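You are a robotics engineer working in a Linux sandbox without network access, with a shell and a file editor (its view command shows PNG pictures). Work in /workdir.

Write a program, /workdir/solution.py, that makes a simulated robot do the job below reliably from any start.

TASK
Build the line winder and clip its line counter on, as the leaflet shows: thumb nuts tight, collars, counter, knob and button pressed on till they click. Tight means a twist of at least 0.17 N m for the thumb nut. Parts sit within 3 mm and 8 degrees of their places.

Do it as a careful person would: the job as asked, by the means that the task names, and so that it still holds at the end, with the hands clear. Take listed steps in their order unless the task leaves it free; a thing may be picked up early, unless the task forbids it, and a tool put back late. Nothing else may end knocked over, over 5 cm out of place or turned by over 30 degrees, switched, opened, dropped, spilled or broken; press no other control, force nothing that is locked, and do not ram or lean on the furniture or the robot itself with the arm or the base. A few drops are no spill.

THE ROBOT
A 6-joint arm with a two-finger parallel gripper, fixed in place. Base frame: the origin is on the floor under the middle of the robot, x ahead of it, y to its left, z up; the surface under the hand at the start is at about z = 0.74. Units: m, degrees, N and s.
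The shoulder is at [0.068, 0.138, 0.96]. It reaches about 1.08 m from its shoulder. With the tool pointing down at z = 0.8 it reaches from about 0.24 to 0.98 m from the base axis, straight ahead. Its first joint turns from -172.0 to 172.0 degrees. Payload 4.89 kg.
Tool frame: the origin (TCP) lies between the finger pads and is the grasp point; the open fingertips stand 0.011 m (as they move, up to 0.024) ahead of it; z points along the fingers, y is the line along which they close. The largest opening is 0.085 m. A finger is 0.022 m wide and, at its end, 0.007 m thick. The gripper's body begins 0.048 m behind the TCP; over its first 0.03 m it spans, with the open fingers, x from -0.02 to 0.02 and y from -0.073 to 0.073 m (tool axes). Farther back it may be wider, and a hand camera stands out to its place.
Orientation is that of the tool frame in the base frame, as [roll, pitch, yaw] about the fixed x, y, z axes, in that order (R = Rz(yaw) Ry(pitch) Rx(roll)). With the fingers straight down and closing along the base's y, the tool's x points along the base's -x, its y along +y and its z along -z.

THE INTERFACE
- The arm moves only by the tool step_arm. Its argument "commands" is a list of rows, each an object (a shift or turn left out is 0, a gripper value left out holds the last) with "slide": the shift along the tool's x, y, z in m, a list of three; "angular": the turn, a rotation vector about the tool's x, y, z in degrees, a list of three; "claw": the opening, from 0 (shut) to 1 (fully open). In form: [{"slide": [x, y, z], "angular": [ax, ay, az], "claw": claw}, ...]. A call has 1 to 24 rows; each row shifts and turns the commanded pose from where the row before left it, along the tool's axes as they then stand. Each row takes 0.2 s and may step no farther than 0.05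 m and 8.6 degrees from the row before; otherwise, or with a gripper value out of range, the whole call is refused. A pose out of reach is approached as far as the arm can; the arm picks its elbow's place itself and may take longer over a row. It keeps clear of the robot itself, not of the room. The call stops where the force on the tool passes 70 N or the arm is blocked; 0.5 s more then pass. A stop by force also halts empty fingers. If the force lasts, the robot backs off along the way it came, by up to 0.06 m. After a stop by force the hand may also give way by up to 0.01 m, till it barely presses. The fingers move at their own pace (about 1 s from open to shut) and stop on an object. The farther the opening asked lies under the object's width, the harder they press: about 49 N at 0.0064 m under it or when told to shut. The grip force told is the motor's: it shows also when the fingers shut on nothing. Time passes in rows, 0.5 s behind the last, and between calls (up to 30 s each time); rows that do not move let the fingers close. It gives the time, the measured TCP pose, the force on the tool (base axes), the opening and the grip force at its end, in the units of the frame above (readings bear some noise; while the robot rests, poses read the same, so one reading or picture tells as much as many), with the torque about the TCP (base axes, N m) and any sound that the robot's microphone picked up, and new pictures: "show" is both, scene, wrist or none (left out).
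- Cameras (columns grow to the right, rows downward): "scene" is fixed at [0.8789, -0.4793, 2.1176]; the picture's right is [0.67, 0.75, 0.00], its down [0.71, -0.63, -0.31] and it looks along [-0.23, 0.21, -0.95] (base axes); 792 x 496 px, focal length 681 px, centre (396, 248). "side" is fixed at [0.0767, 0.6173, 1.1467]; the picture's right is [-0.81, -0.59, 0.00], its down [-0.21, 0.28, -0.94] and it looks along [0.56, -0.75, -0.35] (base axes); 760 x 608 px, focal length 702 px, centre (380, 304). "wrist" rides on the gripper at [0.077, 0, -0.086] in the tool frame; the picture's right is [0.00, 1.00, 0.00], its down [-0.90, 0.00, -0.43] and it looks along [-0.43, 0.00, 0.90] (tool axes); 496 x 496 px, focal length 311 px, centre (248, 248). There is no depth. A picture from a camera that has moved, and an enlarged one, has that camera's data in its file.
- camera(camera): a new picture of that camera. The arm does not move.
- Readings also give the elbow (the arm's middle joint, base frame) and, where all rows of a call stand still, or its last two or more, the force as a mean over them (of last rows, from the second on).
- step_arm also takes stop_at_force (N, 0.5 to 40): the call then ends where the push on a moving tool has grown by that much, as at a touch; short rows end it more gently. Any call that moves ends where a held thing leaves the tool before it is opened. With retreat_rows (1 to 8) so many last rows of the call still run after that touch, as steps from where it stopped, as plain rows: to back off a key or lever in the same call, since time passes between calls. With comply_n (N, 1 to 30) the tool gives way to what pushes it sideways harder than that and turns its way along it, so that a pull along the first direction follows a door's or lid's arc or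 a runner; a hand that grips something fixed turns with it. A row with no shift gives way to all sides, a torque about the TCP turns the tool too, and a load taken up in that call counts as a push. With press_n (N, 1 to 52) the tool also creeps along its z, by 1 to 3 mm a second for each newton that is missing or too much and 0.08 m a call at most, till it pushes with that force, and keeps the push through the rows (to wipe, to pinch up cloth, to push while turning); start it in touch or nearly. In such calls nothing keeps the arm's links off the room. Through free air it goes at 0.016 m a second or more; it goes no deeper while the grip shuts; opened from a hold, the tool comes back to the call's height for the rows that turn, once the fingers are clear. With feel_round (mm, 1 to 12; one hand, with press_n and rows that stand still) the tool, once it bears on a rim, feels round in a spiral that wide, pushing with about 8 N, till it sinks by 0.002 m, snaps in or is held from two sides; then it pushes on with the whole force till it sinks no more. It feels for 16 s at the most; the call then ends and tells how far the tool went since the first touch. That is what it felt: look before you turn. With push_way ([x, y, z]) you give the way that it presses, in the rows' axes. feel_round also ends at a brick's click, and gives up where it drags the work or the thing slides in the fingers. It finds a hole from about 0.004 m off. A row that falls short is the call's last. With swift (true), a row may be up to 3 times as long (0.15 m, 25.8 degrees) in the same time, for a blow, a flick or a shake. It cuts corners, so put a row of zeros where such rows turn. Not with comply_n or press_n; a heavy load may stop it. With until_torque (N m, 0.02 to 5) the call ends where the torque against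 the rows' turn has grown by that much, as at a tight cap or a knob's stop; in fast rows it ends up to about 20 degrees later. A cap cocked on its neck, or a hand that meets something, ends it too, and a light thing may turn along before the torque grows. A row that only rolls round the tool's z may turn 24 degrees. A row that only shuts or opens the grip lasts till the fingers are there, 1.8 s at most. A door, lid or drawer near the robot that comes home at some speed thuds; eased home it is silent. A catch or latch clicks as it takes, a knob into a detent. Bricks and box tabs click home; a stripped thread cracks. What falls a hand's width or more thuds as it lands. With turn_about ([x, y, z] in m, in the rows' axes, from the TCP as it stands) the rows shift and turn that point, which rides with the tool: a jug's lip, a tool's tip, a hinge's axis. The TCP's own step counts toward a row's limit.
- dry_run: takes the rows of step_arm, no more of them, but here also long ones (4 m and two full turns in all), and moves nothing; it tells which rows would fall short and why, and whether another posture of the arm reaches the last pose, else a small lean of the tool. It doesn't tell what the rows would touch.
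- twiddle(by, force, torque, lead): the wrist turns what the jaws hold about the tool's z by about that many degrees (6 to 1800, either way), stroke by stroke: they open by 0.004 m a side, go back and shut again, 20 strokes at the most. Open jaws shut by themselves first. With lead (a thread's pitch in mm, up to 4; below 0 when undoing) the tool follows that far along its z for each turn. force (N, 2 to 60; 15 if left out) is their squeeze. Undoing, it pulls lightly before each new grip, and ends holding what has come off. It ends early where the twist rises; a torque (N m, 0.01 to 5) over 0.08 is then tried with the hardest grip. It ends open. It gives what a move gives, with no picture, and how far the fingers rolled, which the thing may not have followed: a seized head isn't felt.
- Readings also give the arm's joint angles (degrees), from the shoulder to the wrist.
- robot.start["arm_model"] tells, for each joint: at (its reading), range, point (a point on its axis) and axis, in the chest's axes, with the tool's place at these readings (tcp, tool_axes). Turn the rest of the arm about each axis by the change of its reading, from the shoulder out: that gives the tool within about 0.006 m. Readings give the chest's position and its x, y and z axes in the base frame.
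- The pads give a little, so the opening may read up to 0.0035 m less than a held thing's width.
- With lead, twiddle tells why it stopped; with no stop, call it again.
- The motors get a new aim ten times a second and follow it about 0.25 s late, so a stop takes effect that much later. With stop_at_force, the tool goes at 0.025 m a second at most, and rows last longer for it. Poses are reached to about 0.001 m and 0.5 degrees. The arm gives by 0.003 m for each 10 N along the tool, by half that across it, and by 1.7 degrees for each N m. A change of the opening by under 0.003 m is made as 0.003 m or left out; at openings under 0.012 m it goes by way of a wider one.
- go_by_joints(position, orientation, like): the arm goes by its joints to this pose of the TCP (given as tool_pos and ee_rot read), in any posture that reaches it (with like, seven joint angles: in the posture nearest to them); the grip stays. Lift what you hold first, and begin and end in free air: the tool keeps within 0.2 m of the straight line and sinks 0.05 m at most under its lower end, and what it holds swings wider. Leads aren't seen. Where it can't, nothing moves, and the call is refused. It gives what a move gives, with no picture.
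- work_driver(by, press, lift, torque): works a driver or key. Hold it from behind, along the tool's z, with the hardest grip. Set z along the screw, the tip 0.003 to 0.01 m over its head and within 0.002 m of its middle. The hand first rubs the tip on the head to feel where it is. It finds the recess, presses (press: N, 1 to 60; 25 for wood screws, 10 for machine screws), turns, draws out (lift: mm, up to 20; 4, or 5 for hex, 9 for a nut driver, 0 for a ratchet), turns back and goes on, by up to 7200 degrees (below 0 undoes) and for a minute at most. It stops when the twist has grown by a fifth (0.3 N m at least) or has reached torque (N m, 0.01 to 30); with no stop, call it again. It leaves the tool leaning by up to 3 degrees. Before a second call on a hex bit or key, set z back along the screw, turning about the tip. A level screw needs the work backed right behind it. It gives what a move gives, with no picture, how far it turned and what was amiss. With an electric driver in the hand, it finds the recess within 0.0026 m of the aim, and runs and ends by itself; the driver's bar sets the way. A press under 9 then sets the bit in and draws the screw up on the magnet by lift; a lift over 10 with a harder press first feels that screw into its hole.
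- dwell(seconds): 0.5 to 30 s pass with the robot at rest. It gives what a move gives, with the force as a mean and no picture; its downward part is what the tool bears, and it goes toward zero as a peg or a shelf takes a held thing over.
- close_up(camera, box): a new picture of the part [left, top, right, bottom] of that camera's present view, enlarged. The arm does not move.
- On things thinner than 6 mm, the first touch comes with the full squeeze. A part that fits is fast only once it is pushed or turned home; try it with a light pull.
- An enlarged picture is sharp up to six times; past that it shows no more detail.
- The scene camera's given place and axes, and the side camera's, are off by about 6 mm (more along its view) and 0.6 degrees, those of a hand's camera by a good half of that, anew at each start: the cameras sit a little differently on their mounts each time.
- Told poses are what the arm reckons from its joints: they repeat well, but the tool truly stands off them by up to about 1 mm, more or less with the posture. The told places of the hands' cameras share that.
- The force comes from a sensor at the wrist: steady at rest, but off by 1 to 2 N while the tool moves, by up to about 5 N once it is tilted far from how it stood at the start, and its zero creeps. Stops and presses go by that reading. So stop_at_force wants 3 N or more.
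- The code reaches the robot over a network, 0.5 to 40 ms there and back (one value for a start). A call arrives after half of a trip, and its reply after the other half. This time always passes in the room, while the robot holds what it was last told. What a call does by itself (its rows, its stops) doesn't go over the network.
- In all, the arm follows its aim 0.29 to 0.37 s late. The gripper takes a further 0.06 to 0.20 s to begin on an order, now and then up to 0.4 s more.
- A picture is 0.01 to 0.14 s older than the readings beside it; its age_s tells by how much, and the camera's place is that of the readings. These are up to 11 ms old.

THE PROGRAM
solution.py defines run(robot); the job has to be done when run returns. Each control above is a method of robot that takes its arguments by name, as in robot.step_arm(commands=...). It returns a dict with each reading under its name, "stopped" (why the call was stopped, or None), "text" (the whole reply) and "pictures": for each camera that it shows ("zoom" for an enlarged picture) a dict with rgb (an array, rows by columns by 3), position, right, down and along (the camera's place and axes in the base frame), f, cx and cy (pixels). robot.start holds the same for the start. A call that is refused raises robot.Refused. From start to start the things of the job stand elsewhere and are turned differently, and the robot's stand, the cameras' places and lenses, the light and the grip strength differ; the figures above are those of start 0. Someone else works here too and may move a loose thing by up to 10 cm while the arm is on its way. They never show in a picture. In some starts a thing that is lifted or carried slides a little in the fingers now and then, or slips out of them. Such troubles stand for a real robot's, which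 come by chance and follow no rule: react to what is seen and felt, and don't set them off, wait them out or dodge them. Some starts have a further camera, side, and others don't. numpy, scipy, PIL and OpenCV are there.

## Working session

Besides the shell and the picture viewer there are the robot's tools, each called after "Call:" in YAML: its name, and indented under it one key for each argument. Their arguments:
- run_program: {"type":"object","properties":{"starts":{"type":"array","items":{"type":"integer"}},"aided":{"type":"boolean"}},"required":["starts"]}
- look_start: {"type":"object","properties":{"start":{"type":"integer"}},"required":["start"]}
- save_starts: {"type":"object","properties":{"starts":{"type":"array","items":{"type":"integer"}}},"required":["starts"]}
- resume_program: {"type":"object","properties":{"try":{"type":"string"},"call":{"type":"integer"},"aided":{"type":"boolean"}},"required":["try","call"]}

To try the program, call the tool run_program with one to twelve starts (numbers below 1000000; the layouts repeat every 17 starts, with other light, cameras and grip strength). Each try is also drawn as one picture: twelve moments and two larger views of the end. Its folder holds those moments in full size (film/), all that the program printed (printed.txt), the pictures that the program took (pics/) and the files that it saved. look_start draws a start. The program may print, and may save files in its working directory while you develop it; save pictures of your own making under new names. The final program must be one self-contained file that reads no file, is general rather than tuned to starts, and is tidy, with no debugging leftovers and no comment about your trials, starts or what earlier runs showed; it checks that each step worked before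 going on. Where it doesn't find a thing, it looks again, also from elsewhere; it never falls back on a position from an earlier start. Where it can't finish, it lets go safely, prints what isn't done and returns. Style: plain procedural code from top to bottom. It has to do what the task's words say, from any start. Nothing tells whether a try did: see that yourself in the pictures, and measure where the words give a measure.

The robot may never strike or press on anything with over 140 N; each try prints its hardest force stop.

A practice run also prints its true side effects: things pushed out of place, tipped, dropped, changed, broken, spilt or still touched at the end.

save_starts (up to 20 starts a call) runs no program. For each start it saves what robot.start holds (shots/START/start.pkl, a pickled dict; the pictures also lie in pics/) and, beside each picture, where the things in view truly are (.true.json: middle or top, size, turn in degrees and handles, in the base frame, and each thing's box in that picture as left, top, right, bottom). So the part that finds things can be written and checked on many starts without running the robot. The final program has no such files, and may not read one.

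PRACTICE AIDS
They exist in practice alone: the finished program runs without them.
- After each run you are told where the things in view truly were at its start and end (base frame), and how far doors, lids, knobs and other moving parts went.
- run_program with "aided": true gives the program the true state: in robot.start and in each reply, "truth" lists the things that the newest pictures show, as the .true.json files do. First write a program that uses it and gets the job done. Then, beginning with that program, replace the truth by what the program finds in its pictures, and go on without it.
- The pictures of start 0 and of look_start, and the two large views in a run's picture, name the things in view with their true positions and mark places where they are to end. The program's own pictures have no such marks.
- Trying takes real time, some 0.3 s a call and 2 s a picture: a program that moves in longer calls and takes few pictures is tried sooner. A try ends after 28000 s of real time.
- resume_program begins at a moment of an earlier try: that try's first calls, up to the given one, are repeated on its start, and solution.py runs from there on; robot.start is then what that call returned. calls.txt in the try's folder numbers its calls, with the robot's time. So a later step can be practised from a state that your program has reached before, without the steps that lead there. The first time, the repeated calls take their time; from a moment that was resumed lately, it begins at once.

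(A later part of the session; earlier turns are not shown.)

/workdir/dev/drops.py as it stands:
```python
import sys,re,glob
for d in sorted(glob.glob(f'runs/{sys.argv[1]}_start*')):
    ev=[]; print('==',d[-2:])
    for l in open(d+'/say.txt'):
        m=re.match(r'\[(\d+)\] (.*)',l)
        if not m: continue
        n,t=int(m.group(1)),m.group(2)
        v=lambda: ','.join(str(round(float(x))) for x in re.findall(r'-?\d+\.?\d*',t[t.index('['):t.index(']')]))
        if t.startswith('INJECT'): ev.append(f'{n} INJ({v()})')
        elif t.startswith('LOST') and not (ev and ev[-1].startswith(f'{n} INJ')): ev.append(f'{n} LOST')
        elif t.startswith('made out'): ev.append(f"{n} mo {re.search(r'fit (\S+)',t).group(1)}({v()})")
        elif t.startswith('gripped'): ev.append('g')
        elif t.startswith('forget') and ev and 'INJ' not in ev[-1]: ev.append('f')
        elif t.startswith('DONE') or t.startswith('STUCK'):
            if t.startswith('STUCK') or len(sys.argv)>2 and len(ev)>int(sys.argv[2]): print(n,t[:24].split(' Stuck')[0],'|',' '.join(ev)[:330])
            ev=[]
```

Call:
run_program:
  starts: [92,93,94,95,96,97,98,99,100,101,102,103]

```text
start 92: the program ran to its end; ended at 1376 s after 755 calls; force stops 0; side effects: none; picture: runs/024_start92/film.png
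truly, at the start (base frame, m): axle upright middle [0.484, 0.711, 0.777], turned 145.0 degrees; brake hub middle [0.955, 0.183, 0.768], turned 45.0 degrees; felt washer middle [0.989, 0.149, 0.764], turned 45.0 degrees; braid spool middle [0.885, 0.218, 0.79], turned 45.0 degrees; brass spacer middle [0.904, 0.137, 0.756], turned 45.0 degrees; drive disc middle [0.368, 0.489, 0.769], turned -45.0 degrees; empty take-up spool middle [0.324, 0.576, 0.773], turned -45.0 degrees; counter rail middle [0.762, 0.256, 0.752], turned 100.0 degrees; counter shoe middle [0.639, 0.116, 0.751], turned -47.0 degrees; line guide middle [0.41, 0.597, 0.779], turned -45.0 degrees; tool block middle [0.387, 0.253, 0.747], turned -120.0 degrees; axle collar middle [0.94, 0.101, 0.759], turned 45.0 degrees; shaft collar middle [0.405, 0.525, 0.757], turned -45.0 degrees; clip-on line counter middle [0.959, 0.295, 0.758], turned 20.0 degrees; thumb nut middle [0.548, 0.17, 0.747], turned 147.0 degrees; thumb nut middle [0.436, 0.4, 0.747], turned -93.0 degrees
truly, at the end (base frame, m): axle upright middle [0.637, 0.413, 0.787], turned -153.0 degrees; brake hub middle [0.61, 0.44, 0.807], turned 45.0 degrees; felt washer middle [0.617, 0.433, 0.808], turned -135.0 degrees; braid spool middle [0.639, 0.411, 0.807], turned 45.0 degrees; brass spacer middle [0.664, 0.385, 0.808], turned 45.0 degrees; drive disc middle [0.516, 0.481, 0.787], turned -45.0 degrees; empty take-up spool middle [0.493, 0.458, 0.787], turned -45.0 degrees; counter rail middle [0.609, 0.311, 0.762], turned 135.0 degrees; counter shoe middle [0.604, 0.306, 0.775], turned -45.0 degrees; line guide middle [0.513, 0.397, 0.783], turned -45.0 degrees; tool block middle [0.571, 0.535, 0.819], turned 135.0 degrees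; axle collar middle [0.676, 0.373, 0.808], turned 45.0 degrees; shaft collar middle [0.469, 0.434, 0.788], turned -45.0 degrees; clip-on line counter middle [0.61, 0.312, 0.804], turned -45.0 degrees; thumb nut middle [0.571, 0.349, 0.771], turned 168.0 degrees; thumb nut middle [0.561, 0.409, 0.765], turned -108.0 degrees
mounted 20

start 93: the program ran to its end; ended at 1503 s after 868 calls; force stops 0; side effects: none; picture: runs/024_start93/film.png
truly, at the start (base frame, m): axle upright middle [0.472, 0.568, 0.777], turned 134.0 degrees; brake hub middle [0.99, 0.076, 0.768], turned 45.0 degrees; felt washer middle [1.024, 0.042, 0.764], turned 45.0 degrees; braid spool middle [0.921, 0.112, 0.79], turned 45.0 degrees; brass spacer middle [0.94, 0.03, 0.756], turned 45.0 degrees; drive disc middle [0.404, 0.383, 0.769], turned -45.0 degrees; empty take-up spool middle [0.359, 0.47, 0.773], turned -45.0 degrees; counter rail middle [0.708, -0.119, 0.752], turned 119.0 degrees; counter shoe middle [0.836, 0.216, 0.751], turned 165.0 degrees; line guide middle [0.445, 0.491, 0.779], turned -45.0 degrees; tool block middle [0.392, 0.287, 0.747], turned 30.0 degrees; axle collar middle [0.975, -0.005, 0.759], turned 45.0 degrees; shaft collar middle [0.441, 0.419, 0.757], turned -45.0 degrees; clip-on line counter middle [0.608, 0.056, 0.758], turned 160.0 degrees; thumb nut middle [0.771, 0.001, 0.747], turned -150.0 degrees; thumb nut middle [0.495, 0.278, 0.747], turned 75.0 degrees
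truly, at the end (base frame, m): axle upright middle [0.673, 0.306, 0.787], turned -139.0 degrees; brake hub middle [0.645, 0.333, 0.807], turned -135.0 degrees; felt washer middle [0.652, 0.326, 0.808], turned -135.0 degrees; braid spool middle [0.674, 0.305, 0.807], turned 45.0 degrees; brass spacer middle [0.7, 0.279, 0.807], turned 45.0 degrees; drive disc middle [0.552, 0.375, 0.788], turned -45.0 degrees; empty take-up spool middle [0.529, 0.352, 0.787], turned -45.0 degrees; counter rail middle [0.644, 0.205, 0.762], turned 135.0 degrees; counter shoe middle [0.639, 0.199, 0.775], turned -45.0 degrees; line guide middle [0.549, 0.292, 0.783], turned -45.0 degrees; tool block middle [0.606, 0.429, 0.819], turned -45.0 degrees; axle collar middle [0.712, 0.267, 0.808], turned 45.0 degrees; shaft collar middle [0.504, 0.327, 0.788], turned -45.0 degrees; clip-on line counter middle [0.645, 0.205, 0.804], turned -45.0 degrees; thumb nut middle [0.681, 0.168, 0.771], turned -139.0 degrees; thumb nut middle [0.597, 0.303, 0.765], turned 65.0 degrees
mounted 20

start 94: the program ran to its end; ended at 1284 s after 719 calls; force stops 0; side effects: none; picture: runs/024_start94/film.png
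truly, at the start (base frame, m): axle upright middle [0.526, 0.596, 0.777], turned 152.0 degrees; brake hub middle [0.955, 0.041, 0.768], turned 45.0 degrees; felt washer middle [0.989, 0.007, 0.764], turned 45.0 degrees; braid spool middle [0.885, 0.076, 0.79], turned 45.0 degrees; brass spacer middle [0.904, -0.005, 0.756], turned 45.0 degrees; drive disc middle [0.368, 0.347, 0.769], turned -45.0 degrees; empty take-up spool middle [0.324, 0.434, 0.773], turned -45.0 degrees; counter rail middle [0.631, -0.14, 0.752], turned -56.0 degrees; counter shoe middle [0.495, 0.147, 0.751], turned -16.0 degrees; line guide middle [0.41, 0.455, 0.779], turned -45.0 degrees; tool block middle [0.272, 0.195, 0.747], turned -148.0 degrees; axle collar middle [0.94, -0.04, 0.759], turned 45.0 degrees; shaft collar middle [0.405, 0.384, 0.757], turned -45.0 degrees; clip-on line counter middle [0.688, -0.034, 0.758], turned -65.0 degrees; thumb nut middle [0.48, 0.001, 0.747], turned -125.0 degrees; thumb nut middle [0.463, 0.201, 0.747], turned -34.0 degrees
truly, at the end (base frame, m): axle upright middle [0.637, 0.272, 0.787], turned 171.0 degrees; brake hub middle [0.61, 0.299, 0.807], turned 45.0 degrees; felt washer middle [0.617, 0.292, 0.808], turned -135.0 degrees; braid spool middle [0.639, 0.27, 0.807], turned 45.0 degrees; brass spacer middle [0.664, 0.244, 0.808], turned 45.0 degrees; drive disc middle [0.516, 0.339, 0.788], turned -45.0 degrees; empty take-up spool middle [0.493, 0.317, 0.787], turned -45.0 degrees; counter rail middle [0.608, 0.17, 0.762], turned -45.0 degrees; counter shoe middle [0.603, 0.164, 0.775], turned -45.0 degrees; line guide middle [0.513, 0.256, 0.783], turned -45.0 degrees; tool block middle [0.571, 0.394, 0.819], turned -45.0 degrees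; axle collar middle [0.676, 0.232, 0.808], turned 45.0 degrees; shaft collar middle [0.469, 0.292, 0.788], turned -45.0 degrees; clip-on line counter middle [0.609, 0.17, 0.804], turned -45.0 degrees; thumb nut middle [0.641, 0.346, 0.765], turned -116.0 degrees; thumb nut middle [0.561, 0.267, 0.765], turned -37.0 degrees
mounted 20

start 95: the program ran to its end; ended at 1287 s after 720 calls; force stops 0; side effects: none; picture: runs/024_start95/film.png
truly, at the start (base frame, m): axle upright middle [0.422, 0.572, 0.777], turned 127.0 degrees; brake hub middle [0.919, 0.076, 0.768], turned 45.0 degrees; felt washer middle [0.953, 0.042, 0.764], turned 45.0 degrees; braid spool middle [0.85, 0.112, 0.79], turned 45.0 degrees; brass spacer middle [0.869, 0.03, 0.756], turned 45.0 degrees; drive disc middle [0.333, 0.383, 0.769], turned -45.0 degrees; empty take-up spool middle [0.289, 0.47, 0.773], turned -45.0 degrees; counter rail middle [0.691, 0.189, 0.752], turned -124.0 degrees; counter shoe middle [0.723, 0.051, 0.751], turned 85.0 degrees; line guide middle [0.375, 0.491, 0.779], turned -45.0 degrees; tool block middle [0.471, 0.203, 0.747], turned -59.0 degrees; axle collar middle [0.904, -0.005, 0.759], turned 45.0 degrees; shaft collar middle [0.37, 0.419, 0.757], turned -45.0 degrees; clip-on line counter middle [0.937, 0.22, 0.758], turned -53.0 degrees; thumb nut middle [0.491, 0.486, 0.747], turned -50.0 degrees; thumb nut middle [0.532, 0.012, 0.747], turned -79.0 degrees
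truly, at the end (base frame, m): axle upright middle [0.602, 0.306, 0.787], turned -149.0 degrees; brake hub middle [0.574, 0.334, 0.807], turned 45.0 degrees; felt washer middle [0.581, 0.327, 0.807], turned 45.0 degrees; braid spool middle [0.603, 0.305, 0.807], turned 45.0 degrees; brass spacer middle [0.629, 0.279, 0.807], turned 45.0 degrees; drive disc middle [0.481, 0.375, 0.787], turned -45.0 degrees; empty take-up spool middle [0.458, 0.352, 0.787], turned -45.0 degrees; counter rail middle [0.573, 0.205, 0.762], turned 135.0 degrees; counter shoe middle [0.568, 0.2, 0.775], turned -45.0 degrees; line guide middle [0.478, 0.291, 0.783], turned -45.0 degrees; tool block middle [0.535, 0.43, 0.819], turned -45.0 degrees; axle collar middle [0.641, 0.267, 0.808], turned 45.0 degrees; shaft collar middle [0.434, 0.327, 0.788], turned -45.0 degrees; clip-on line counter middle [0.574, 0.205, 0.804], turned -45.0 degrees; thumb nut middle [0.526, 0.303, 0.765], turned 0.0 degrees; thumb nut middle [0.61, 0.168, 0.771], turned -73.0 degrees
mounted 20

start 96: the program ran to its end; ended at 1297 s after 731 calls; force stops 0; side effects: none; picture: runs/024_start96/film.png
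truly, at the start (base frame, m): axle upright middle [0.853, 0.222, 0.777], turned 97.0 degrees; brake hub middle [0.804, -0.496, 0.768], turned 0.0 degrees; felt washer middle [0.804, -0.544, 0.764], turned 0.0 degrees; braid spool middle [0.78, -0.422, 0.79], turned 0.0 degrees; brass spacer middle [0.736, -0.493, 0.756], turned 0.0 degrees; drive disc middle [0.606, 0.135, 0.769], turned -90.0 degrees; empty take-up spool middle [0.636, 0.228, 0.773], turned -90.0 degrees; counter rail middle [0.445, -0.269, 0.752], turned -15.0 degrees; counter shoe middle [0.987, -0.438, 0.751], turned -88.0 degrees; line guide middle [0.712, 0.182, 0.779], turned -90.0 degrees; tool block middle [0.508, 0.155, 0.747], turned -168.0 degrees; axle collar middle [0.736, -0.543, 0.759], turned 0.0 degrees; shaft collar middle [0.658, 0.135, 0.757], turned -90.0 degrees; clip-on line counter middle [0.543, -0.475, 0.758], turned 74.0 degrees; thumb nut middle [0.743, -0.26, 0.747], turned -98.0 degrees; thumb nut middle [0.564, -0.035, 0.747], turned -162.0 degrees
truly, at the end (base frame, m): axle upright middle [0.742, -0.108, 0.787], turned 150.0 degrees; brake hub middle [0.743, -0.07, 0.807], turned 0.0 degrees; felt washer middle [0.742, -0.08, 0.808], turned 180.0 degrees; braid spool middle [0.743, -0.111, 0.807], turned 0.0 degrees; brass spacer middle [0.742, -0.147, 0.807], turned 0.0 degrees; drive disc middle [0.705, 0.025, 0.788], turned -90.0 degrees; empty take-up spool middle [0.673, 0.025, 0.787], turned -90.0 degrees; counter rail middle [0.65, -0.161, 0.762], turned -90.0 degrees; counter shoe middle [0.643, -0.161, 0.775], turned -90.0 degrees; line guide middle [0.644, -0.032, 0.783], turned -90.0 degrees; tool block middle [0.782, 0.025, 0.819], turned 90.0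 degrees; axle collar middle [0.742, -0.164, 0.808], turned 0.0 degrees; shaft collar middle [0.638, 0.025, 0.788], turned -90.0 degrees; clip-on line counter middle [0.651, -0.161, 0.804], turned -90.0 degrees; thumb nut middle [0.65, -0.213, 0.771], turned -106.0 degrees; thumb nut middle [0.798, -0.058, 0.765], turned 165.0 degrees
mounted 20

start 97: the program ran to its end; ended at 1329 s after 735 calls; force stops 0; side effects: none; picture: runs/024_start97/film.png
truly, at the start (base frame, m): axle upright middle [0.498, 0.588, 0.777], turned 122.0 degrees; brake hub middle [0.955, 0.041, 0.768], turned 45.0 degrees; felt washer middle [0.989, 0.007, 0.764], turned 45.0 degrees; braid spool middle [0.885, 0.076, 0.79], turned 45.0 degrees; brass spacer middle [0.904, -0.005, 0.756], turned 45.0 degrees; drive disc middle [0.368, 0.347, 0.769], turned -45.0 degrees; empty take-up spool middle [0.324, 0.434, 0.773], turned -45.0 degrees; counter rail middle [0.729, -0.008, 0.752], turned 118.0 degrees; counter shoe middle [0.563, 0.072, 0.751], turned 87.0 degrees; line guide middle [0.41, 0.455, 0.779], turned -45.0 degrees; tool block middle [0.31, 0.304, 0.747], turned -161.0 degrees; axle collar middle [0.94, -0.04, 0.759], turned 45.0 degrees; shaft collar middle [0.405, 0.384, 0.757], turned -45.0 degrees; clip-on line counter middle [0.644, -0.03, 0.758], turned -41.0 degrees; thumb nut middle [0.405, 0.082, 0.747], turned -164.0 degrees; thumb nut middle [0.746, 0.129, 0.747], turned -85.0 degrees
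truly, at the end (base frame, m): axle upright middle [0.637, 0.271, 0.787], turned -157.0 degrees; brake hub middle [0.61, 0.299, 0.807], turned 45.0 degrees; felt washer middle [0.617, 0.291, 0.808], turned -135.0 degrees; braid spool middle [0.639, 0.27, 0.807], turned 45.0 degrees; brass spacer middle [0.665, 0.244, 0.807], turned 45.0 degrees; drive disc middle [0.516, 0.339, 0.788], turned -45.0 degrees; empty take-up spool middle [0.493, 0.317, 0.787], turned -45.0 degrees; counter rail middle [0.609, 0.17, 0.762], turned 135.0 degrees; counter shoe middle [0.603, 0.164, 0.775], turned -46.0 degrees; line guide middle [0.514, 0.256, 0.783], turned -45.0 degrees; tool block middle [0.57, 0.394, 0.819], turned 135.0 degrees; axle collar middle [0.677, 0.232, 0.808], turned 45.0 degrees; shaft collar middle [0.469, 0.292, 0.788], turned -45.0 degrees; clip-on line counter middle [0.609, 0.17, 0.804], turned -46.0 degrees; thumb nut middle [0.561, 0.267, 0.765], turned -129.0 degrees; thumb nut middle [0.646, 0.132, 0.771], turned -93.0 degrees
mounted 20

start 98: the program ran to its end; ended at 3618 s after 1321 calls; force stops 0; side effects: none; picture: runs/024_start98/film.png
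truly, at the start (base frame, m): axle upright middle [0.47, 0.548, 0.777], turned 135.0 degrees; brake hub middle [0.99, 0.077, 0.768], turned 45.0 degrees; felt washer middle [1.024, 0.043, 0.764], turned 45.0 degrees; braid spool middle [0.921, 0.112, 0.79], turned 45.0 degrees; brass spacer middle [0.94, 0.031, 0.756], turned 45.0 degrees; drive disc middle [0.404, 0.383, 0.769], turned -45.0 degrees; empty take-up spool middle [0.359, 0.47, 0.773], turned -45.0 degrees; counter rail middle [0.847, -0.046, 0.752], turned -4.0 degrees; counter shoe middle [0.745, 0.063, 0.751], turned 58.0 degrees; line guide middle [0.445, 0.491, 0.779], turned -45.0 degrees; tool block middle [0.347, 0.281, 0.747], turned -70.0 degrees; axle collar middle [0.975, -0.005, 0.759], turned 45.0 degrees; shaft collar middle [0.44, 0.419, 0.757], turned -45.0 degrees; clip-on line counter middle [0.699, 0.139, 0.768], turned 22.0 degrees; thumb nut middle [0.623, 0.025, 0.747], turned -73.0 degrees; thumb nut middle [0.689, -0.03, 0.747], turned 76.0 degrees
truly, at the end (base frame, m): axle upright middle [0.672, 0.307, 0.787], turned -157.0 degrees; brake hub middle [0.645, 0.334, 0.807], turned -135.0 degrees; felt washer middle [0.652, 0.327, 0.808], turned 45.0 degrees; braid spool middle [0.674, 0.305, 0.807], turned 45.0 degrees; brass spacer middle [0.699, 0.279, 0.807], turned 45.0 degrees; drive disc middle [0.552, 0.375, 0.787], turned -45.0 degrees; empty take-up spool middle [0.529, 0.352, 0.787], turned -45.0 degrees; counter rail middle [0.644, 0.205, 0.762], turned -45.0 degrees; counter shoe middle [0.639, 0.2, 0.775], turned -45.0 degrees; line guide middle [0.549, 0.291, 0.783], turned -45.0 degrees; tool block middle [0.606, 0.429, 0.819], turned 135.0 degrees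; axle collar middle [0.712, 0.267, 0.808], turned 45.0 degrees; shaft collar middle [0.504, 0.328, 0.788], turned -45.0 degrees; clip-on line counter middle [0.645, 0.205, 0.804], turned -45.0 degrees; thumb nut middle [0.606, 0.243, 0.771], turned -46.0 degrees; thumb nut middle [0.681, 0.168, 0.774], turned 94.0 degrees
mounted 20

start 99: the program ran to its end; ended at 1305 s after 722 calls; force stops 0; side effects: none; picture: runs/024_start99/film.png
truly, at the start (base frame, m): axle upright middle [0.41, 0.701, 0.777], turned 136.0 degrees; brake hub middle [0.919, 0.218, 0.768], turned 45.0 degrees; felt washer middle [0.953, 0.184, 0.764], turned 45.0 degrees; braid spool middle [0.85, 0.253, 0.79], turned 45.0 degrees; brass spacer middle [0.869, 0.172, 0.756], turned 45.0 degrees; drive disc middle [0.333, 0.524, 0.769], turned -45.0 degrees; empty take-up spool middle [0.288, 0.611, 0.773], turned -45.0 degrees; counter rail middle [0.589, 0.194, 0.752], turned 99.0 degrees; counter shoe middle [0.815, 0.112, 0.751], turned -15.0 degrees; line guide middle [0.375, 0.632, 0.779], turned -45.0 degrees; tool block middle [0.35, 0.428, 0.747], turned 126.0 degrees; axle collar middle [0.904, 0.137, 0.759], turned 45.0 degrees; shaft collar middle [0.37, 0.561, 0.757], turned -45.0 degrees; clip-on line counter middle [0.746, 0.071, 0.758], turned 149.0 degrees; thumb nut middle [0.398, 0.285, 0.747], turned -104.0 degrees; thumb nut middle [0.719, 0.31, 0.747], turned 3.0 degrees
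truly, at the end (base frame, m): axle upright middle [0.602, 0.448, 0.787], turned -166.0 degrees; brake hub middle [0.575, 0.476, 0.807], turned 45.0 degrees; felt washer middle [0.582, 0.469, 0.807], turned 45.0 degrees; braid spool middle [0.604, 0.447, 0.807], turned 45.0 degrees; brass spacer middle [0.629, 0.421, 0.807], turned 45.0 degrees; drive disc middle [0.481, 0.516, 0.787], turned -45.0 degrees; empty take-up spool middle [0.458, 0.494, 0.787], turned -45.0 degrees; counter rail middle [0.573, 0.346, 0.762], turned 135.0 degrees; counter shoe middle [0.568, 0.34, 0.775], turned -45.0 degrees; line guide middle [0.477, 0.433, 0.783], turned -45.0 degrees; tool block middle [0.535, 0.571, 0.819], turned -45.0 degrees; axle collar middle [0.641, 0.409, 0.808], turned 45.0 degrees; shaft collar middle [0.433, 0.469, 0.788], turned -45.0 degrees; clip-on line counter middle [0.573, 0.346, 0.804], turned -45.0 degrees; thumb nut middle [0.526, 0.444, 0.765], turned -86.0 degrees; thumb nut middle [0.61, 0.309, 0.771], turned -1.0 degrees
mounted 20

start 100: the program ran to its end; ended at 1341 s after 764 calls; force stops 0; side effects: none; picture: runs/024_start100/film.png
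truly, at the start (base frame, m): axle upright middle [0.62, 0.154, 0.777], turned 90.0 degrees; brake hub middle [0.654, -0.546, 0.768], turned 0.0 degrees; felt washer middle [0.654, -0.594, 0.764], turned 0.0 degrees; braid spool middle [0.63, -0.472, 0.79], turned 0.0 degrees; brass spacer middle [0.586, -0.543, 0.756], turned 0.0 degrees; drive disc middle [0.456, 0.085, 0.769], turned -90.0 degrees; empty take-up spool middle [0.486, 0.178, 0.773], turned -90.0 degrees; counter rail middle [0.545, -0.354, 0.752], turned -24.0 degrees; counter shoe middle [0.368, -0.611, 0.751], turned -38.0 degrees; line guide middle [0.562, 0.132, 0.779], turned -90.0 degrees; tool block middle [0.376, -0.231, 0.747], turned -55.0 degrees; axle collar middle [0.586, -0.593, 0.759], turned 0.0 degrees; shaft collar middle [0.508, 0.085, 0.757], turned -90.0 degrees; clip-on line counter middle [0.25, -0.388, 0.758], turned 84.0 degrees; thumb nut middle [0.351, -0.123, 0.747], turned -82.0 degrees; thumb nut middle [0.585, 0.044, 0.747], turned 80.0 degrees
truly, at the end (base frame, m): axle upright middle [0.592, -0.159, 0.787], turned 172.0 degrees; brake hub middle [0.592, -0.12, 0.807], turned 0.0 degrees; felt washer middle [0.592, -0.13, 0.807], turned 0.0 degrees; braid spool middle [0.592, -0.161, 0.807], turned 0.0 degrees; brass spacer middle [0.592, -0.197, 0.807], turned 0.0 degrees; drive disc middle [0.555, -0.025, 0.788], turned -90.0 degrees; empty take-up spool middle [0.523, -0.025, 0.787], turned -90.0 degrees; counter rail middle [0.5, -0.21, 0.762], turned -90.0 degrees; counter shoe middle [0.493, -0.21, 0.775], turned -90.0 degrees; line guide middle [0.494, -0.082, 0.783], turned -90.0 degrees; tool block middle [0.632, -0.025, 0.819], turned -90.0 degrees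; axle collar middle [0.592, -0.215, 0.808], turned 180.0 degrees; shaft collar middle [0.488, -0.025, 0.788], turned -90.0 degrees; clip-on line counter middle [0.501, -0.21, 0.804], turned -90.0 degrees; thumb nut middle [0.5, -0.263, 0.771], turned -86.0 degrees; thumb nut middle [0.536, -0.108, 0.765], turned 129.0 degrees
mounted 20

start 101: the program ran to its end; ended at 1352 s after 739 calls; force stops 0; side effects: none; picture: runs/024_start101/film.png
truly, at the start (base frame, m): axle upright middle [0.62, 0.054, 0.777], turned 90.0 degrees; brake hub middle [0.654, -0.646, 0.768], turned 0.0 degrees; felt washer middle [0.654, -0.694, 0.764], turned 0.0 degrees; braid spool middle [0.63, -0.572, 0.79], turned 0.0 degrees; brass spacer middle [0.586, -0.643, 0.756], turned 0.0 degrees; drive disc middle [0.456, -0.015, 0.769], turned -90.0 degrees; empty take-up spool middle [0.486, 0.078, 0.773], turned -90.0 degrees; counter rail middle [0.288, -0.336, 0.752], turned -7.0 degrees; counter shoe middle [0.68, -0.436, 0.751], turned 15.0 degrees; line guide middle [0.562, 0.032, 0.779], turned -90.0 degrees; tool block middle [0.601, -0.055, 0.747], turned 33.0 degrees; axle collar middle [0.586, -0.693, 0.759], turned 0.0 degrees; shaft collar middle [0.508, -0.015, 0.757], turned -90.0 degrees; clip-on line counter middle [0.733, -0.689, 0.758], turned -142.0 degrees; thumb nut middle [0.544, -0.455, 0.747], turned -75.0 degrees; thumb nut middle [0.35, -0.471, 0.747], turned 0.0 degrees
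truly, at the end (base frame, m): axle upright middle [0.593, -0.258, 0.787], turned 156.0 degrees; brake hub middle [0.593, -0.22, 0.807], turned 0.0 degrees; felt washer middle [0.593, -0.23, 0.807], turned 0.0 degrees; braid spool middle [0.593, -0.261, 0.807], turned 0.0 degrees; brass spacer middle [0.593, -0.297, 0.807], turned 0.0 degrees; drive disc middle [0.555, -0.125, 0.787], turned -90.0 degrees; empty take-up spool middle [0.523, -0.125, 0.787], turned -90.0 degrees; counter rail middle [0.499, -0.31, 0.762], turned -90.0 degrees; counter shoe middle [0.492, -0.311, 0.775], turned -90.0 degrees; line guide middle [0.494, -0.182, 0.783], turned -90.0 degrees; tool block middle [0.632, -0.125, 0.819], turned 90.0 degrees; axle collar middle [0.593, -0.314, 0.808], turned 0.0 degrees; shaft collar middle [0.488, -0.125, 0.788], turned -90.0 degrees; clip-on line counter middle [0.5, -0.311, 0.804], turned -90.0 degrees; thumb nut middle [0.5, -0.257, 0.771], turned -53.0 degrees; thumb nut middle [0.5, -0.363, 0.771], turned 10.0 degrees
mounted 20

start 102: the program ran to its end; ended at 1384 s after 742 calls; force stops 0; side effects: none; picture: runs/024_start102/film.png
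truly, at the start (base frame, m): axle upright middle [0.629, 0.211, 0.777], turned 85.0 degrees; brake hub middle [0.654, -0.496, 0.768], turned 0.0 degrees; felt washer middle [0.654, -0.544, 0.764], turned 0.0 degrees; braid spool middle [0.63, -0.422, 0.79], turned 0.0 degrees; brass spacer middle [0.586, -0.493, 0.756], turned 0.0 degrees; drive disc middle [0.456, 0.135, 0.769], turned -90.0 degrees; empty take-up spool middle [0.486, 0.228, 0.773], turned -90.0 degrees; counter rail middle [0.44, -0.479, 0.752], turned -130.0 degrees; counter shoe middle [0.844, -0.407, 0.751], turned 25.0 degrees; line guide middle [0.562, 0.182, 0.779], turned -90.0 degrees; tool block middle [0.609, 0.11, 0.747], turned -90.0 degrees; axle collar middle [0.586, -0.543, 0.759], turned 0.0 degrees; shaft collar middle [0.508, 0.135, 0.757], turned -90.0 degrees; clip-on line counter middle [0.367, -0.263, 0.758], turned 121.0 degrees; thumb nut middle [0.365, 0.154, 0.747], turned -165.0 degrees; thumb nut middle [0.642, -0.301, 0.747], turned -132.0 degrees
truly, at the end (base frame, m): axle upright middle [0.593, -0.109, 0.787], turned 156.0 degrees; brake hub middle [0.593, -0.071, 0.808], turned 0.0 degrees; felt washer middle [0.593, -0.081, 0.808], turned 0.0 degrees; braid spool middle [0.593, -0.112, 0.807], turned 0.0 degrees; brass spacer middle [0.593, -0.148, 0.808], turned 0.0 degrees; drive disc middle [0.555, 0.025, 0.788], turned -90.0 degrees; empty take-up spool middle [0.523, 0.025, 0.787], turned -90.0 degrees; counter rail middle [0.5, -0.16, 0.762], turned -90.0 degrees; counter shoe middle [0.493, -0.16, 0.775], turned -90.0 degrees; line guide middle [0.494, -0.033, 0.783], turned -90.0 degrees; tool block middle [0.632, 0.025, 0.819], turned -90.0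 degrees; axle collar middle [0.593, -0.165, 0.808], turned 0.0 degrees; shaft collar middle [0.488, 0.025, 0.788], turned -90.0 degrees; clip-on line counter middle [0.501, -0.16, 0.804], turned -90.0 degrees; thumb nut middle [0.536, -0.058, 0.765], turned 170.0 degrees; thumb nut middle [0.5, -0.107, 0.771], turned -111.0 degrees
mounted 20

start 103: the program ran to its end; ended at 1341 s after 753 calls; force stops 0; side effects: none; picture: runs/024_start103/film.png
truly, at the start (base frame, m): axle upright middle [0.43, 0.597, 0.777], turned 136.0 degrees; brake hub middle [0.955, 0.112, 0.768], turned 45.0 degrees; felt washer middle [0.989, 0.078, 0.764], turned 45.0 degrees; braid spool middle [0.885, 0.147, 0.79], turned 45.0 degrees; brass spacer middle [0.904, 0.066, 0.756], turned 45.0 degrees; drive disc middle [0.368, 0.418, 0.769], turned -45.0 degrees; empty take-up spool middle [0.324, 0.505, 0.773], turned -45.0 degrees; counter rail middle [0.654, -0.015, 0.752], turned 180.0 degrees; counter shoe middle [0.711, 0.069, 0.751], turned 118.0 degrees; line guide middle [0.41, 0.526, 0.779], turned -45.0 degrees; tool block middle [0.422, 0.24, 0.747], turned -126.0 degrees; axle collar middle [0.94, 0.03, 0.759], turned 45.0 degrees; shaft collar middle [0.405, 0.455, 0.757], turned -45.0 degrees; clip-on line counter middle [0.613, 0.16, 0.758], turned 89.0 degrees; thumb nut middle [0.48, 0.159, 0.747], turned -68.0 degrees; thumb nut middle [0.6, 0.066, 0.747], turned -32.0 degrees
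truly, at the end (base frame, m): axle upright middle [0.638, 0.342, 0.787], turned -139.0 degrees; brake hub middle [0.61, 0.369, 0.807], turned 45.0 degrees; felt washer middle [0.617, 0.362, 0.808], turned -130.0 degrees; braid spool middle [0.639, 0.34, 0.807], turned 45.0 degrees; brass spacer middle [0.665, 0.315, 0.808], turned 45.0 degrees; drive disc middle [0.516, 0.41, 0.787], turned -45.0 degrees; empty take-up spool middle [0.493, 0.387, 0.787], turned -45.0 degrees; counter rail middle [0.608, 0.24, 0.762], turned 135.0 degrees; counter shoe middle [0.603, 0.234, 0.775], turned -45.0 degrees; line guide middle [0.513, 0.327, 0.783], turned -45.0 degrees; tool block middle [0.57, 0.464, 0.819], turned 135.0 degrees; axle collar middle [0.677, 0.303, 0.808], turned 45.0 degrees; shaft collar middle [0.469, 0.363, 0.788], turned -45.0 degrees; clip-on line counter middle [0.609, 0.24, 0.804], turned -45.0 degrees; thumb nut middle [0.641, 0.417, 0.765], turned -77.0 degrees; thumb nut middle [0.646, 0.203, 0.771], turned -39.0 degrees
mounted 20
```

```bash
cd /workdir && cp -r src src_024 && python3 dev/drops.py 024 1 | cut -c1-900; grep -n "DONE" runs/024_start98/say.txt | cut -c1-70 | tr '\n' ';'
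```

```text
== 00
266 DONE brake hub 564.9 cpu | g 232 LOST f 239 mo 0.35(72,-426,25) 246 mo 0.86(-22,-420,10) g
405 DONE axle collar 761.4 c | g 359 LOST f 369 mo 0.36(122,-626,12) 376 mo 0.38(-16,-578,13) 382 mo 0.47(-6,-463,19) 386 mo 0.92(54,-423,19) g
== 01
636 DONE line counter 1211.2 | g f 611 mo 0.86(-263,-240,13) g
== 02
== 03
== 92
95 DONE axle upright 194.5  | g 63 LOST f 77 mo 0.78(22,-26,9) g
450 DONE take-up spool 876.1 | g 395 LOST f 406 mo 0.90(-144,171,27) g 420 LOST f 432 mo 0.91(-136,111,27) g
== 93
494 DONE thumb nut 3 900.0 c | 445 mo 0.77(-68,-234,0) g
786 DONE tool block 1394.1 c | g 603 LOST f 613 mo 0.97(0,186,11) g 621 LOST f 628 mo 0.43(12,182,26) 635 mo 1.06(32,184,13) g f 655 mo 0.97(-270,-157,12) g f 673 mo 1.00(-253,-171,13) g f 692 mo 1.00(-256,-173,14) g f 710 mo 0.96(-249,-167,13) g f 729 mo 0.97(-259,-173,13) g f 746 mo 0.94(-269,-150,11) g f 764 mo 0.98(-265,-157,-1) g
== 94
== 95
619 DONE line counter 1144.7 | g f 594 mo 0.89(-220,-188,13) g
== 96
467 DONE counter rail 845.0  | 449 mo 0.91(-247,-280,-1) g
== 97
== 98
191 DONE thumb nut 1 371.2 c | 84 mo 0.72(75,-235,0) 91 mo 0.69(74,-235,-1) 100 mo 0.26(-98,129,21) 104 mo 0.43(-88,46,24) 119 mo 0.46(-97,46,8) 123 mo 0.37(-32,115,38) g
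743 DONE counter rail 1355.3 | g f 513 mo 0.90(-259,-111,0) g f 542 mo 0.92(-259,-111,-2) g 550 LOST f 557 mo 1.02(-259,-111,-1) g f 586 mo 0.94(-260,-110,13) f 597 mo 1.03(-260,-110,0) g f 627 mo 1.01(-260,-112,-1) g f 656 mo 0.91(-259,-112,13) f 667 mo 1.01(-260,-112,-1) 675 mo 1.01(-259,-112,-1) g f 704 mo 0.99(-260,-112,-1) 711 mo 0.96(-260,-111,-2) 718 m
1222 DONE line counter 3474.6 | 1194 mo 0.76(-78,-183,-2) g
== 99
24:[73] DONE axle upright 112.1 cpu 20;74:[191] DONE thumb nut 1 371.2 cpu 66;112:[289] DONE thumb nut 2 662.2 cpu 80;120:[311] DONE brake hub 699.3 cpu 82;131:[341] DONE felt washer 746.2 cpu 84;139:[359] DONE braid spool 773.9 cpu 86;150:[389] DONE brass spacer 814.5 cpu 88;158:[408] DONE axle collar 841.9 cpu 89;168:[432] DONE drive disc 877.9 cpu 91;176:[453] DONE take-up spool 907.1 cpu 93;187:[480] DONE shaft collar 940.8 cpu 95;302:[743] DONE counter rail 1355.3 cpu 140;322:[797] DONE thumb nut 3 1472.8 cpu 148;513:[1162] DONE thumb nut 4 3366.8 cpu 246;521:[1183] DONE counter shoe 3402.4 cpu 249;539:[1222] DONE line counter 3474.6 cpu 266;547:[1243] DONE tool block 3507.8 cpu 269;555:[1263] DONE line guide 3539.3 cpu 271;566:[1288] DONE speed knob 3575.5 cpu 273;579:[1318] DONE jog button 3615.6 cpu 275;
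```

View /workdir/runs/024_start98/film.png

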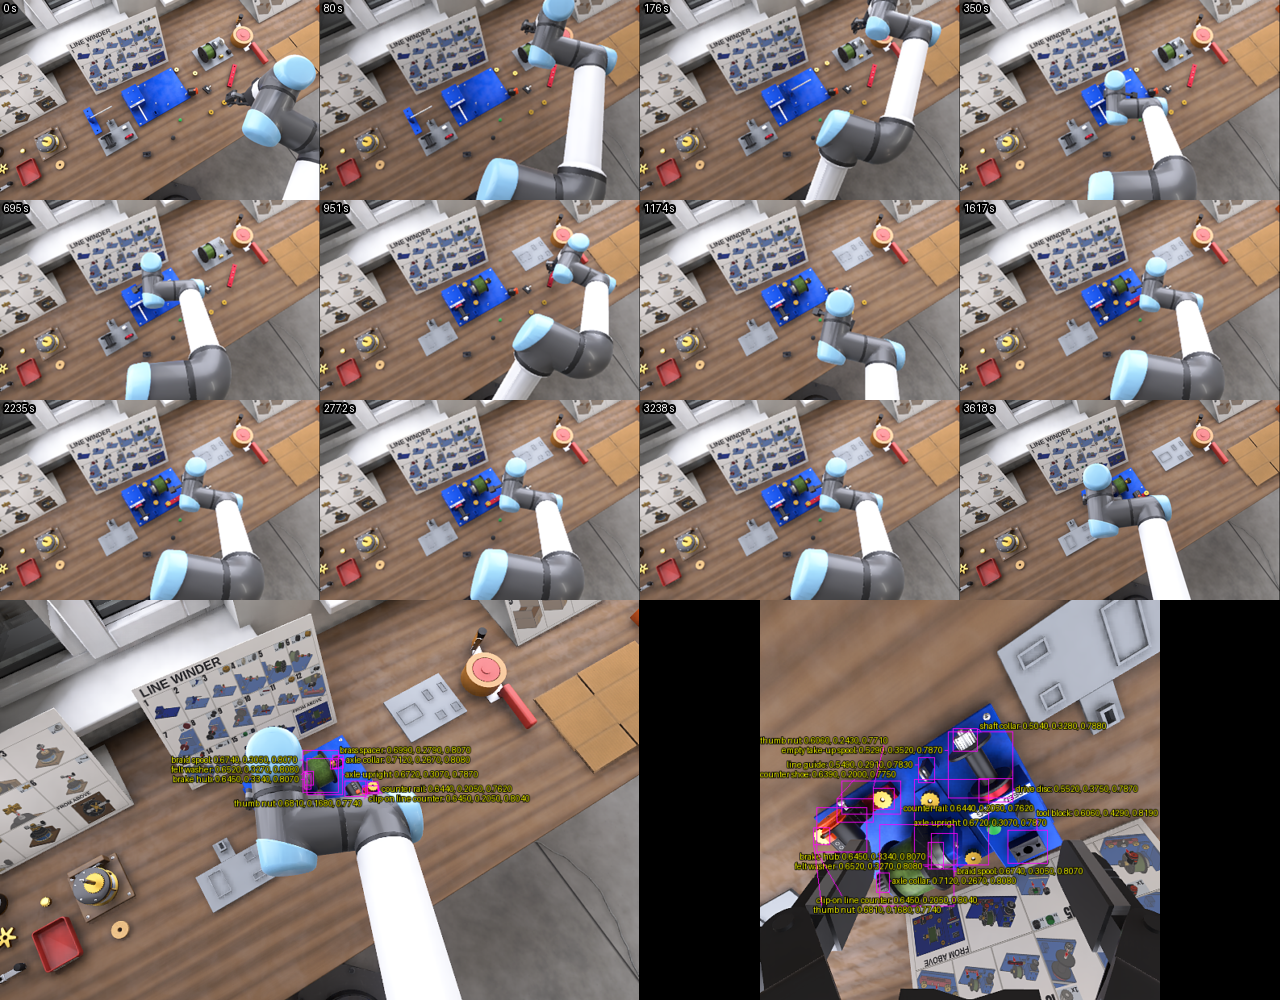

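```bash
cd /workdir && sed -n '323,372p' runs/024_start98/say.txt | cut -c1-190; echo ...; sed -n '400,513p' runs/024_start98/say.txt | awk 'NR%6==0 || !/turn/' | cut -c1-190
```

```text
[802] locate thumb nut 4 fit 0.68 [-1.    0.92 -0.02] [ 0.01  0.01 -0.  ]
[806] gripped thumb nut 4 24.0 23.6 [-0.4 -0.3  0.1] 41.0
[810] in hand thumb nut 4 fit 0.33 [-0.5   0.04 -0.04] [ 0.01 -0.1  -0.  ]
[810] slid thumb nut 4 fit 0.69 [0.05 0.14 7.35] [-0.11  0.14 -0.01]
[811] host thumb nut 4 fit 0.95 [ 0.47  0.17 -0.11] [-0.   -0.01 -0.08]
[814] try 0 0 in 4.31 [-0.4   0.31 -6.69] [ 0.11 -0.03 -0.  ] [-0.1 -0.1 -0.4]
[815]    slid 6.29 [-0.1  0.1  0.7]
[824]    turn 0 6.1 60 69 False [0.04, -0.1, 0.01] [-0.5 -0.2 -0.6] 28.8
[826]    turn 0 6.0 60 69 False [-0.03, -0.02, 0.0] [ 0.   0.2 -0.4] 28.8
[828]    turn 0 5.8 60 69 False [0.03, -0.01, 0.0] [ 0.1 -0.2 -0.6] 28.3
[830]    turn 0 5.7 60 69 False [0.04, -0.04, 0.01] [-0.1 -0.2 -0.1] 28.8
[832]    turn 0 5.5 60 69 False [0.02, -0.03, 0.0] [-0.1 -0.1 -0.4] 28.8
[834]    turn 0 5.4 60 69 False [0.03, -0.02, 0.01] [ 0.  -0.2 -0.3] 28.8
[836]    turn 0 5.2 60 69 False [0.06, -0.06, 0.01] [-0.2 -0.4 -0.4] 28.8
[838]    turn 0 5.1 60 69 False [-0.01, -0.09, 0.01] [-0.5  0.1 -0.3] 28.8
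[840]    turn 0 4.9 60 69 False [0.0, -0.08, 0.0] [-0.4  0.1 -0.4] 29.5
[842]    turn 0 4.8 60 69 False [0.01, -0.07, 0.0] [-0.4 -0.1 -0.5] 28.3
[844]    turn 0 4.6 60 69 False [0.0, -0.09, 0.0] [-0.4  0.1 -0.5] 28.8
[846]    turn 0 4.5 60 69 False [0.01, -0.08, 0.01] [-0.4 -0.1 -0.5] 28.8
[848]    turn 0 4.3 60 69 False [0.01, -0.05, 0.0] [-0.2  0.  -0.9] 28.3
[850]    turn 0 4.2 60 69 False [0.03, -0.07, 0.01] [-0.3 -0.1 -0.2] 29.5
[852]    turn 0 4.0 60 69 False [0.06, -0.02, 0.01] [ 0.  -0.4 -0.3] 28.8
[854]    turn 0 3.9 60 69 False [0.01, -0.08, 0.0] [-0.4  0.   0. ] 29.3
[856]    turn 0 3.7 60 69 False [0.01, -0.04, 0.01] [ 0.   0.  -0.2] 28.8
[860]    turn 0 3.6 63 69 False [0.02, -0.03, 0.01] [ 0.  -0.1 -0.3] 29.3
[862]    turn 0 3.5 63 69 False [0.03, -0.03, 0.0] [ 0.1 -0.2 -0.8] 28.8
[865]    turn 0 3.4 63 69 False [0.07, -0.06, -0.01] [-0.1 -0.4 -0.4] 29.5
[867]    turn 0 3.3 63 69 False [0.06, -0.08, 0.01] [-0.3 -0.3 -0.5] 28.8
[869]    turn 0 3.2 63 69 False [0.01, -0.04, 0.0] [-0.1  0.1 -0.6] 29.3
[871]    turn 0 3.1 63 69 False [-0.01, -0.06, 0.0] [-0.2  0.2 -0.6] 28.8
[874]    turn 0 3.0 63 69 False [-0.02, -0.01, 0.0] [ 0.2  0.3 -0.3] 28.8
[876]    turn 0 2.9 63 69 False [0.03, -0.05, 0.0] [-0.2 -0.1 -0.2] 28.3
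[878]    turn 0 2.8 63 69 False [0.04, 0.0, 0.0] [ 0.3 -0.1 -0.8] 28.8
[880]    turn 0 2.7 63 69 False [0.06, -0.07, 0.0] [-0.2 -0.4 -0.5] 29.5
[882]    turn 0 2.6 63 69 False [0.02, -0.04, 0.0] [-0.1  0.  -0.8] 29.5
[884]    turn 0 2.5 63 69 False [0.02, 0.0, 0.0] [ 0.3  0.  -0.3] 28.8
[887]    turn 0 2.4 63 69 False [-0.04, -0.08, 0.0] [-0.3  0.4 -0.7] 28.8
[889]    turn 0 2.3 63 69 False [0.0, 0.0, 0.01] [ 0.3  0.  -0.4] 28.8
[891]    turn 0 2.2 63 69 False [0.02, -0.05, 0.0] [-0.2 -0.1 -0.9] 29.5
[893]    turn 0 2.1 63 69 False [0.01, -0.1, 0.0] [-0.5 -0.1 -0.6] 28.8
[897]    turn 0 2.0 63 69 False [0.02, -0.09, 0.02] [-0.4 -0.1 -0.6] 28.8
[899]    turn 0 1.9 63 69 False [0.0, -0.07, 0.01] [-0.3  0.1 -0.6] 28.8
[901]    turn 0 1.8 63 69 False [0.02, -0.01, -0.01] [ 0.1 -0.1 -0.6] 28.8
[903]    turn 0 1.7 63 69 False [0.02, -0.04, 0.0] [-0.1 -0.1 -0.7] 29.3
[905]    turn 0 1.6 63 69 False [0.0, -0.05, 0.0] [-0.1  0.  -0.5] 28.8
[907]    turn 0 1.5 63 69 False [0.02, -0.01, 0.01] [ 0.2 -0.1 -0.3] 28.8
[909]    turn 0 1.4 63 69 False [-0.03, -0.03, 0.01] [ 0.1  0.2 -0.9] 28.8
[911]    turn 0 1.3 63 69 False [0.0, -0.04, 0.01] [-0.1  0.  -0.7] 28.8
[913]    turn 0 1.2 63 69 False [0.03, -0.05, 0.01] [-0.1 -0.2 -0.7] 28.8
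[915]    turn 0 1.1 63 69 False [0.03, -0.07, 0.01] [-0.2 -0.2 -0.6] 28.8
...
[977]    turn 0 3.5 63 69 False [-0.01, -0.06, 0.01] [-0.2  0.2 -0.8] 28.8
[989]    turn 0 2.9 63 69 False [0.03, -0.04, 0.01] [ 0.  -0.2 -0.7] 28.8
[1001]    turn 0 2.3 63 69 False [0.07, -0.01, 0.0] [ 0.1 -0.4 -0.6] 28.8
[1013]    turn 0 1.7 63 69 False [-0.02, -0.04, 0.01] [-0.1  0.2 -0.9] 28.3
[1025]    turn 0 1.1 63 69 False [0.02, 0.01, 0.0] [ 0.3 -0.1 -0.8] 28.8
[1036]    turn 0 0.5 63 69 False [0.07, -0.01, 0.0] [ 0.2 -0.5 -0.9] 28.8
[1042]    turn 0 -0.1 63 69 False [0.09, -0.01, 0.0] [ 0.2 -0.6 -1.1] 28.8
[1048]    turn 0 -0.7 63 69 False [0.08, 0.01, -0.01] [ 0.4 -0.5 -0.9] 28.8
[1054] hangs thumb nut 4 fit 0.72 [-0.25  0.12 -1.93] [-0.7  -0.12 -0.  ]
[1062]    turn 0 3.5 63 69 False [0.08, -0.02, -0.02] [ 0.2 -0.6 -0.8] 28.8
[1075]    turn 0 2.9 63 69 False [0.08, 0.01, -0.01] [ 0.4 -0.6 -0.6] 28.8
[1088]    turn 0 2.3 63 69 False [0.06, -0.01, -0.02] [ 0.2 -0.5 -0.5] 28.3
[1100]    turn 0 1.7 63 69 False [0.02, 0.02, -0.02] [ 0.5 -0.3 -0.9] 28.8
[1112]    turn 0 1.1 63 69 False [0.01, 0.01, -0.02] [ 0.3 -0.2 -0.6] 29.3
[1123]    turn 0 0.5 63 69 False [0.09, 0.04, -0.01] [ 0.6 -0.8 -0.6] 29.5
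[1129]    turn 0 -0.1 63 69 False [0.07, -0.01, -0.02] [ 0.3 -0.6 -0.9] 29.5
[1135]    turn 0 -0.7 63 69 False [0.07, 0.02, -0.01] [ 0.5 -0.7 -0.7] 28.8
[1141]    turn 0 -1.3 63 69 False [0.03, 0.01, -0.02] [ 0.4 -0.4 -1.1] 28.8
[1147]    turn 0 -1.9 63 69 False [0.11, 0.02, -0.02] [ 0.4 -0.9 -1.1] 28.8
[1162] seated thumb nut 4 fit 0.72 [0.22 0.01 1.62] [ 0.14 -0.13  0.  ]
[1162] DONE thumb nut 4 3366.8 cpu 246
```

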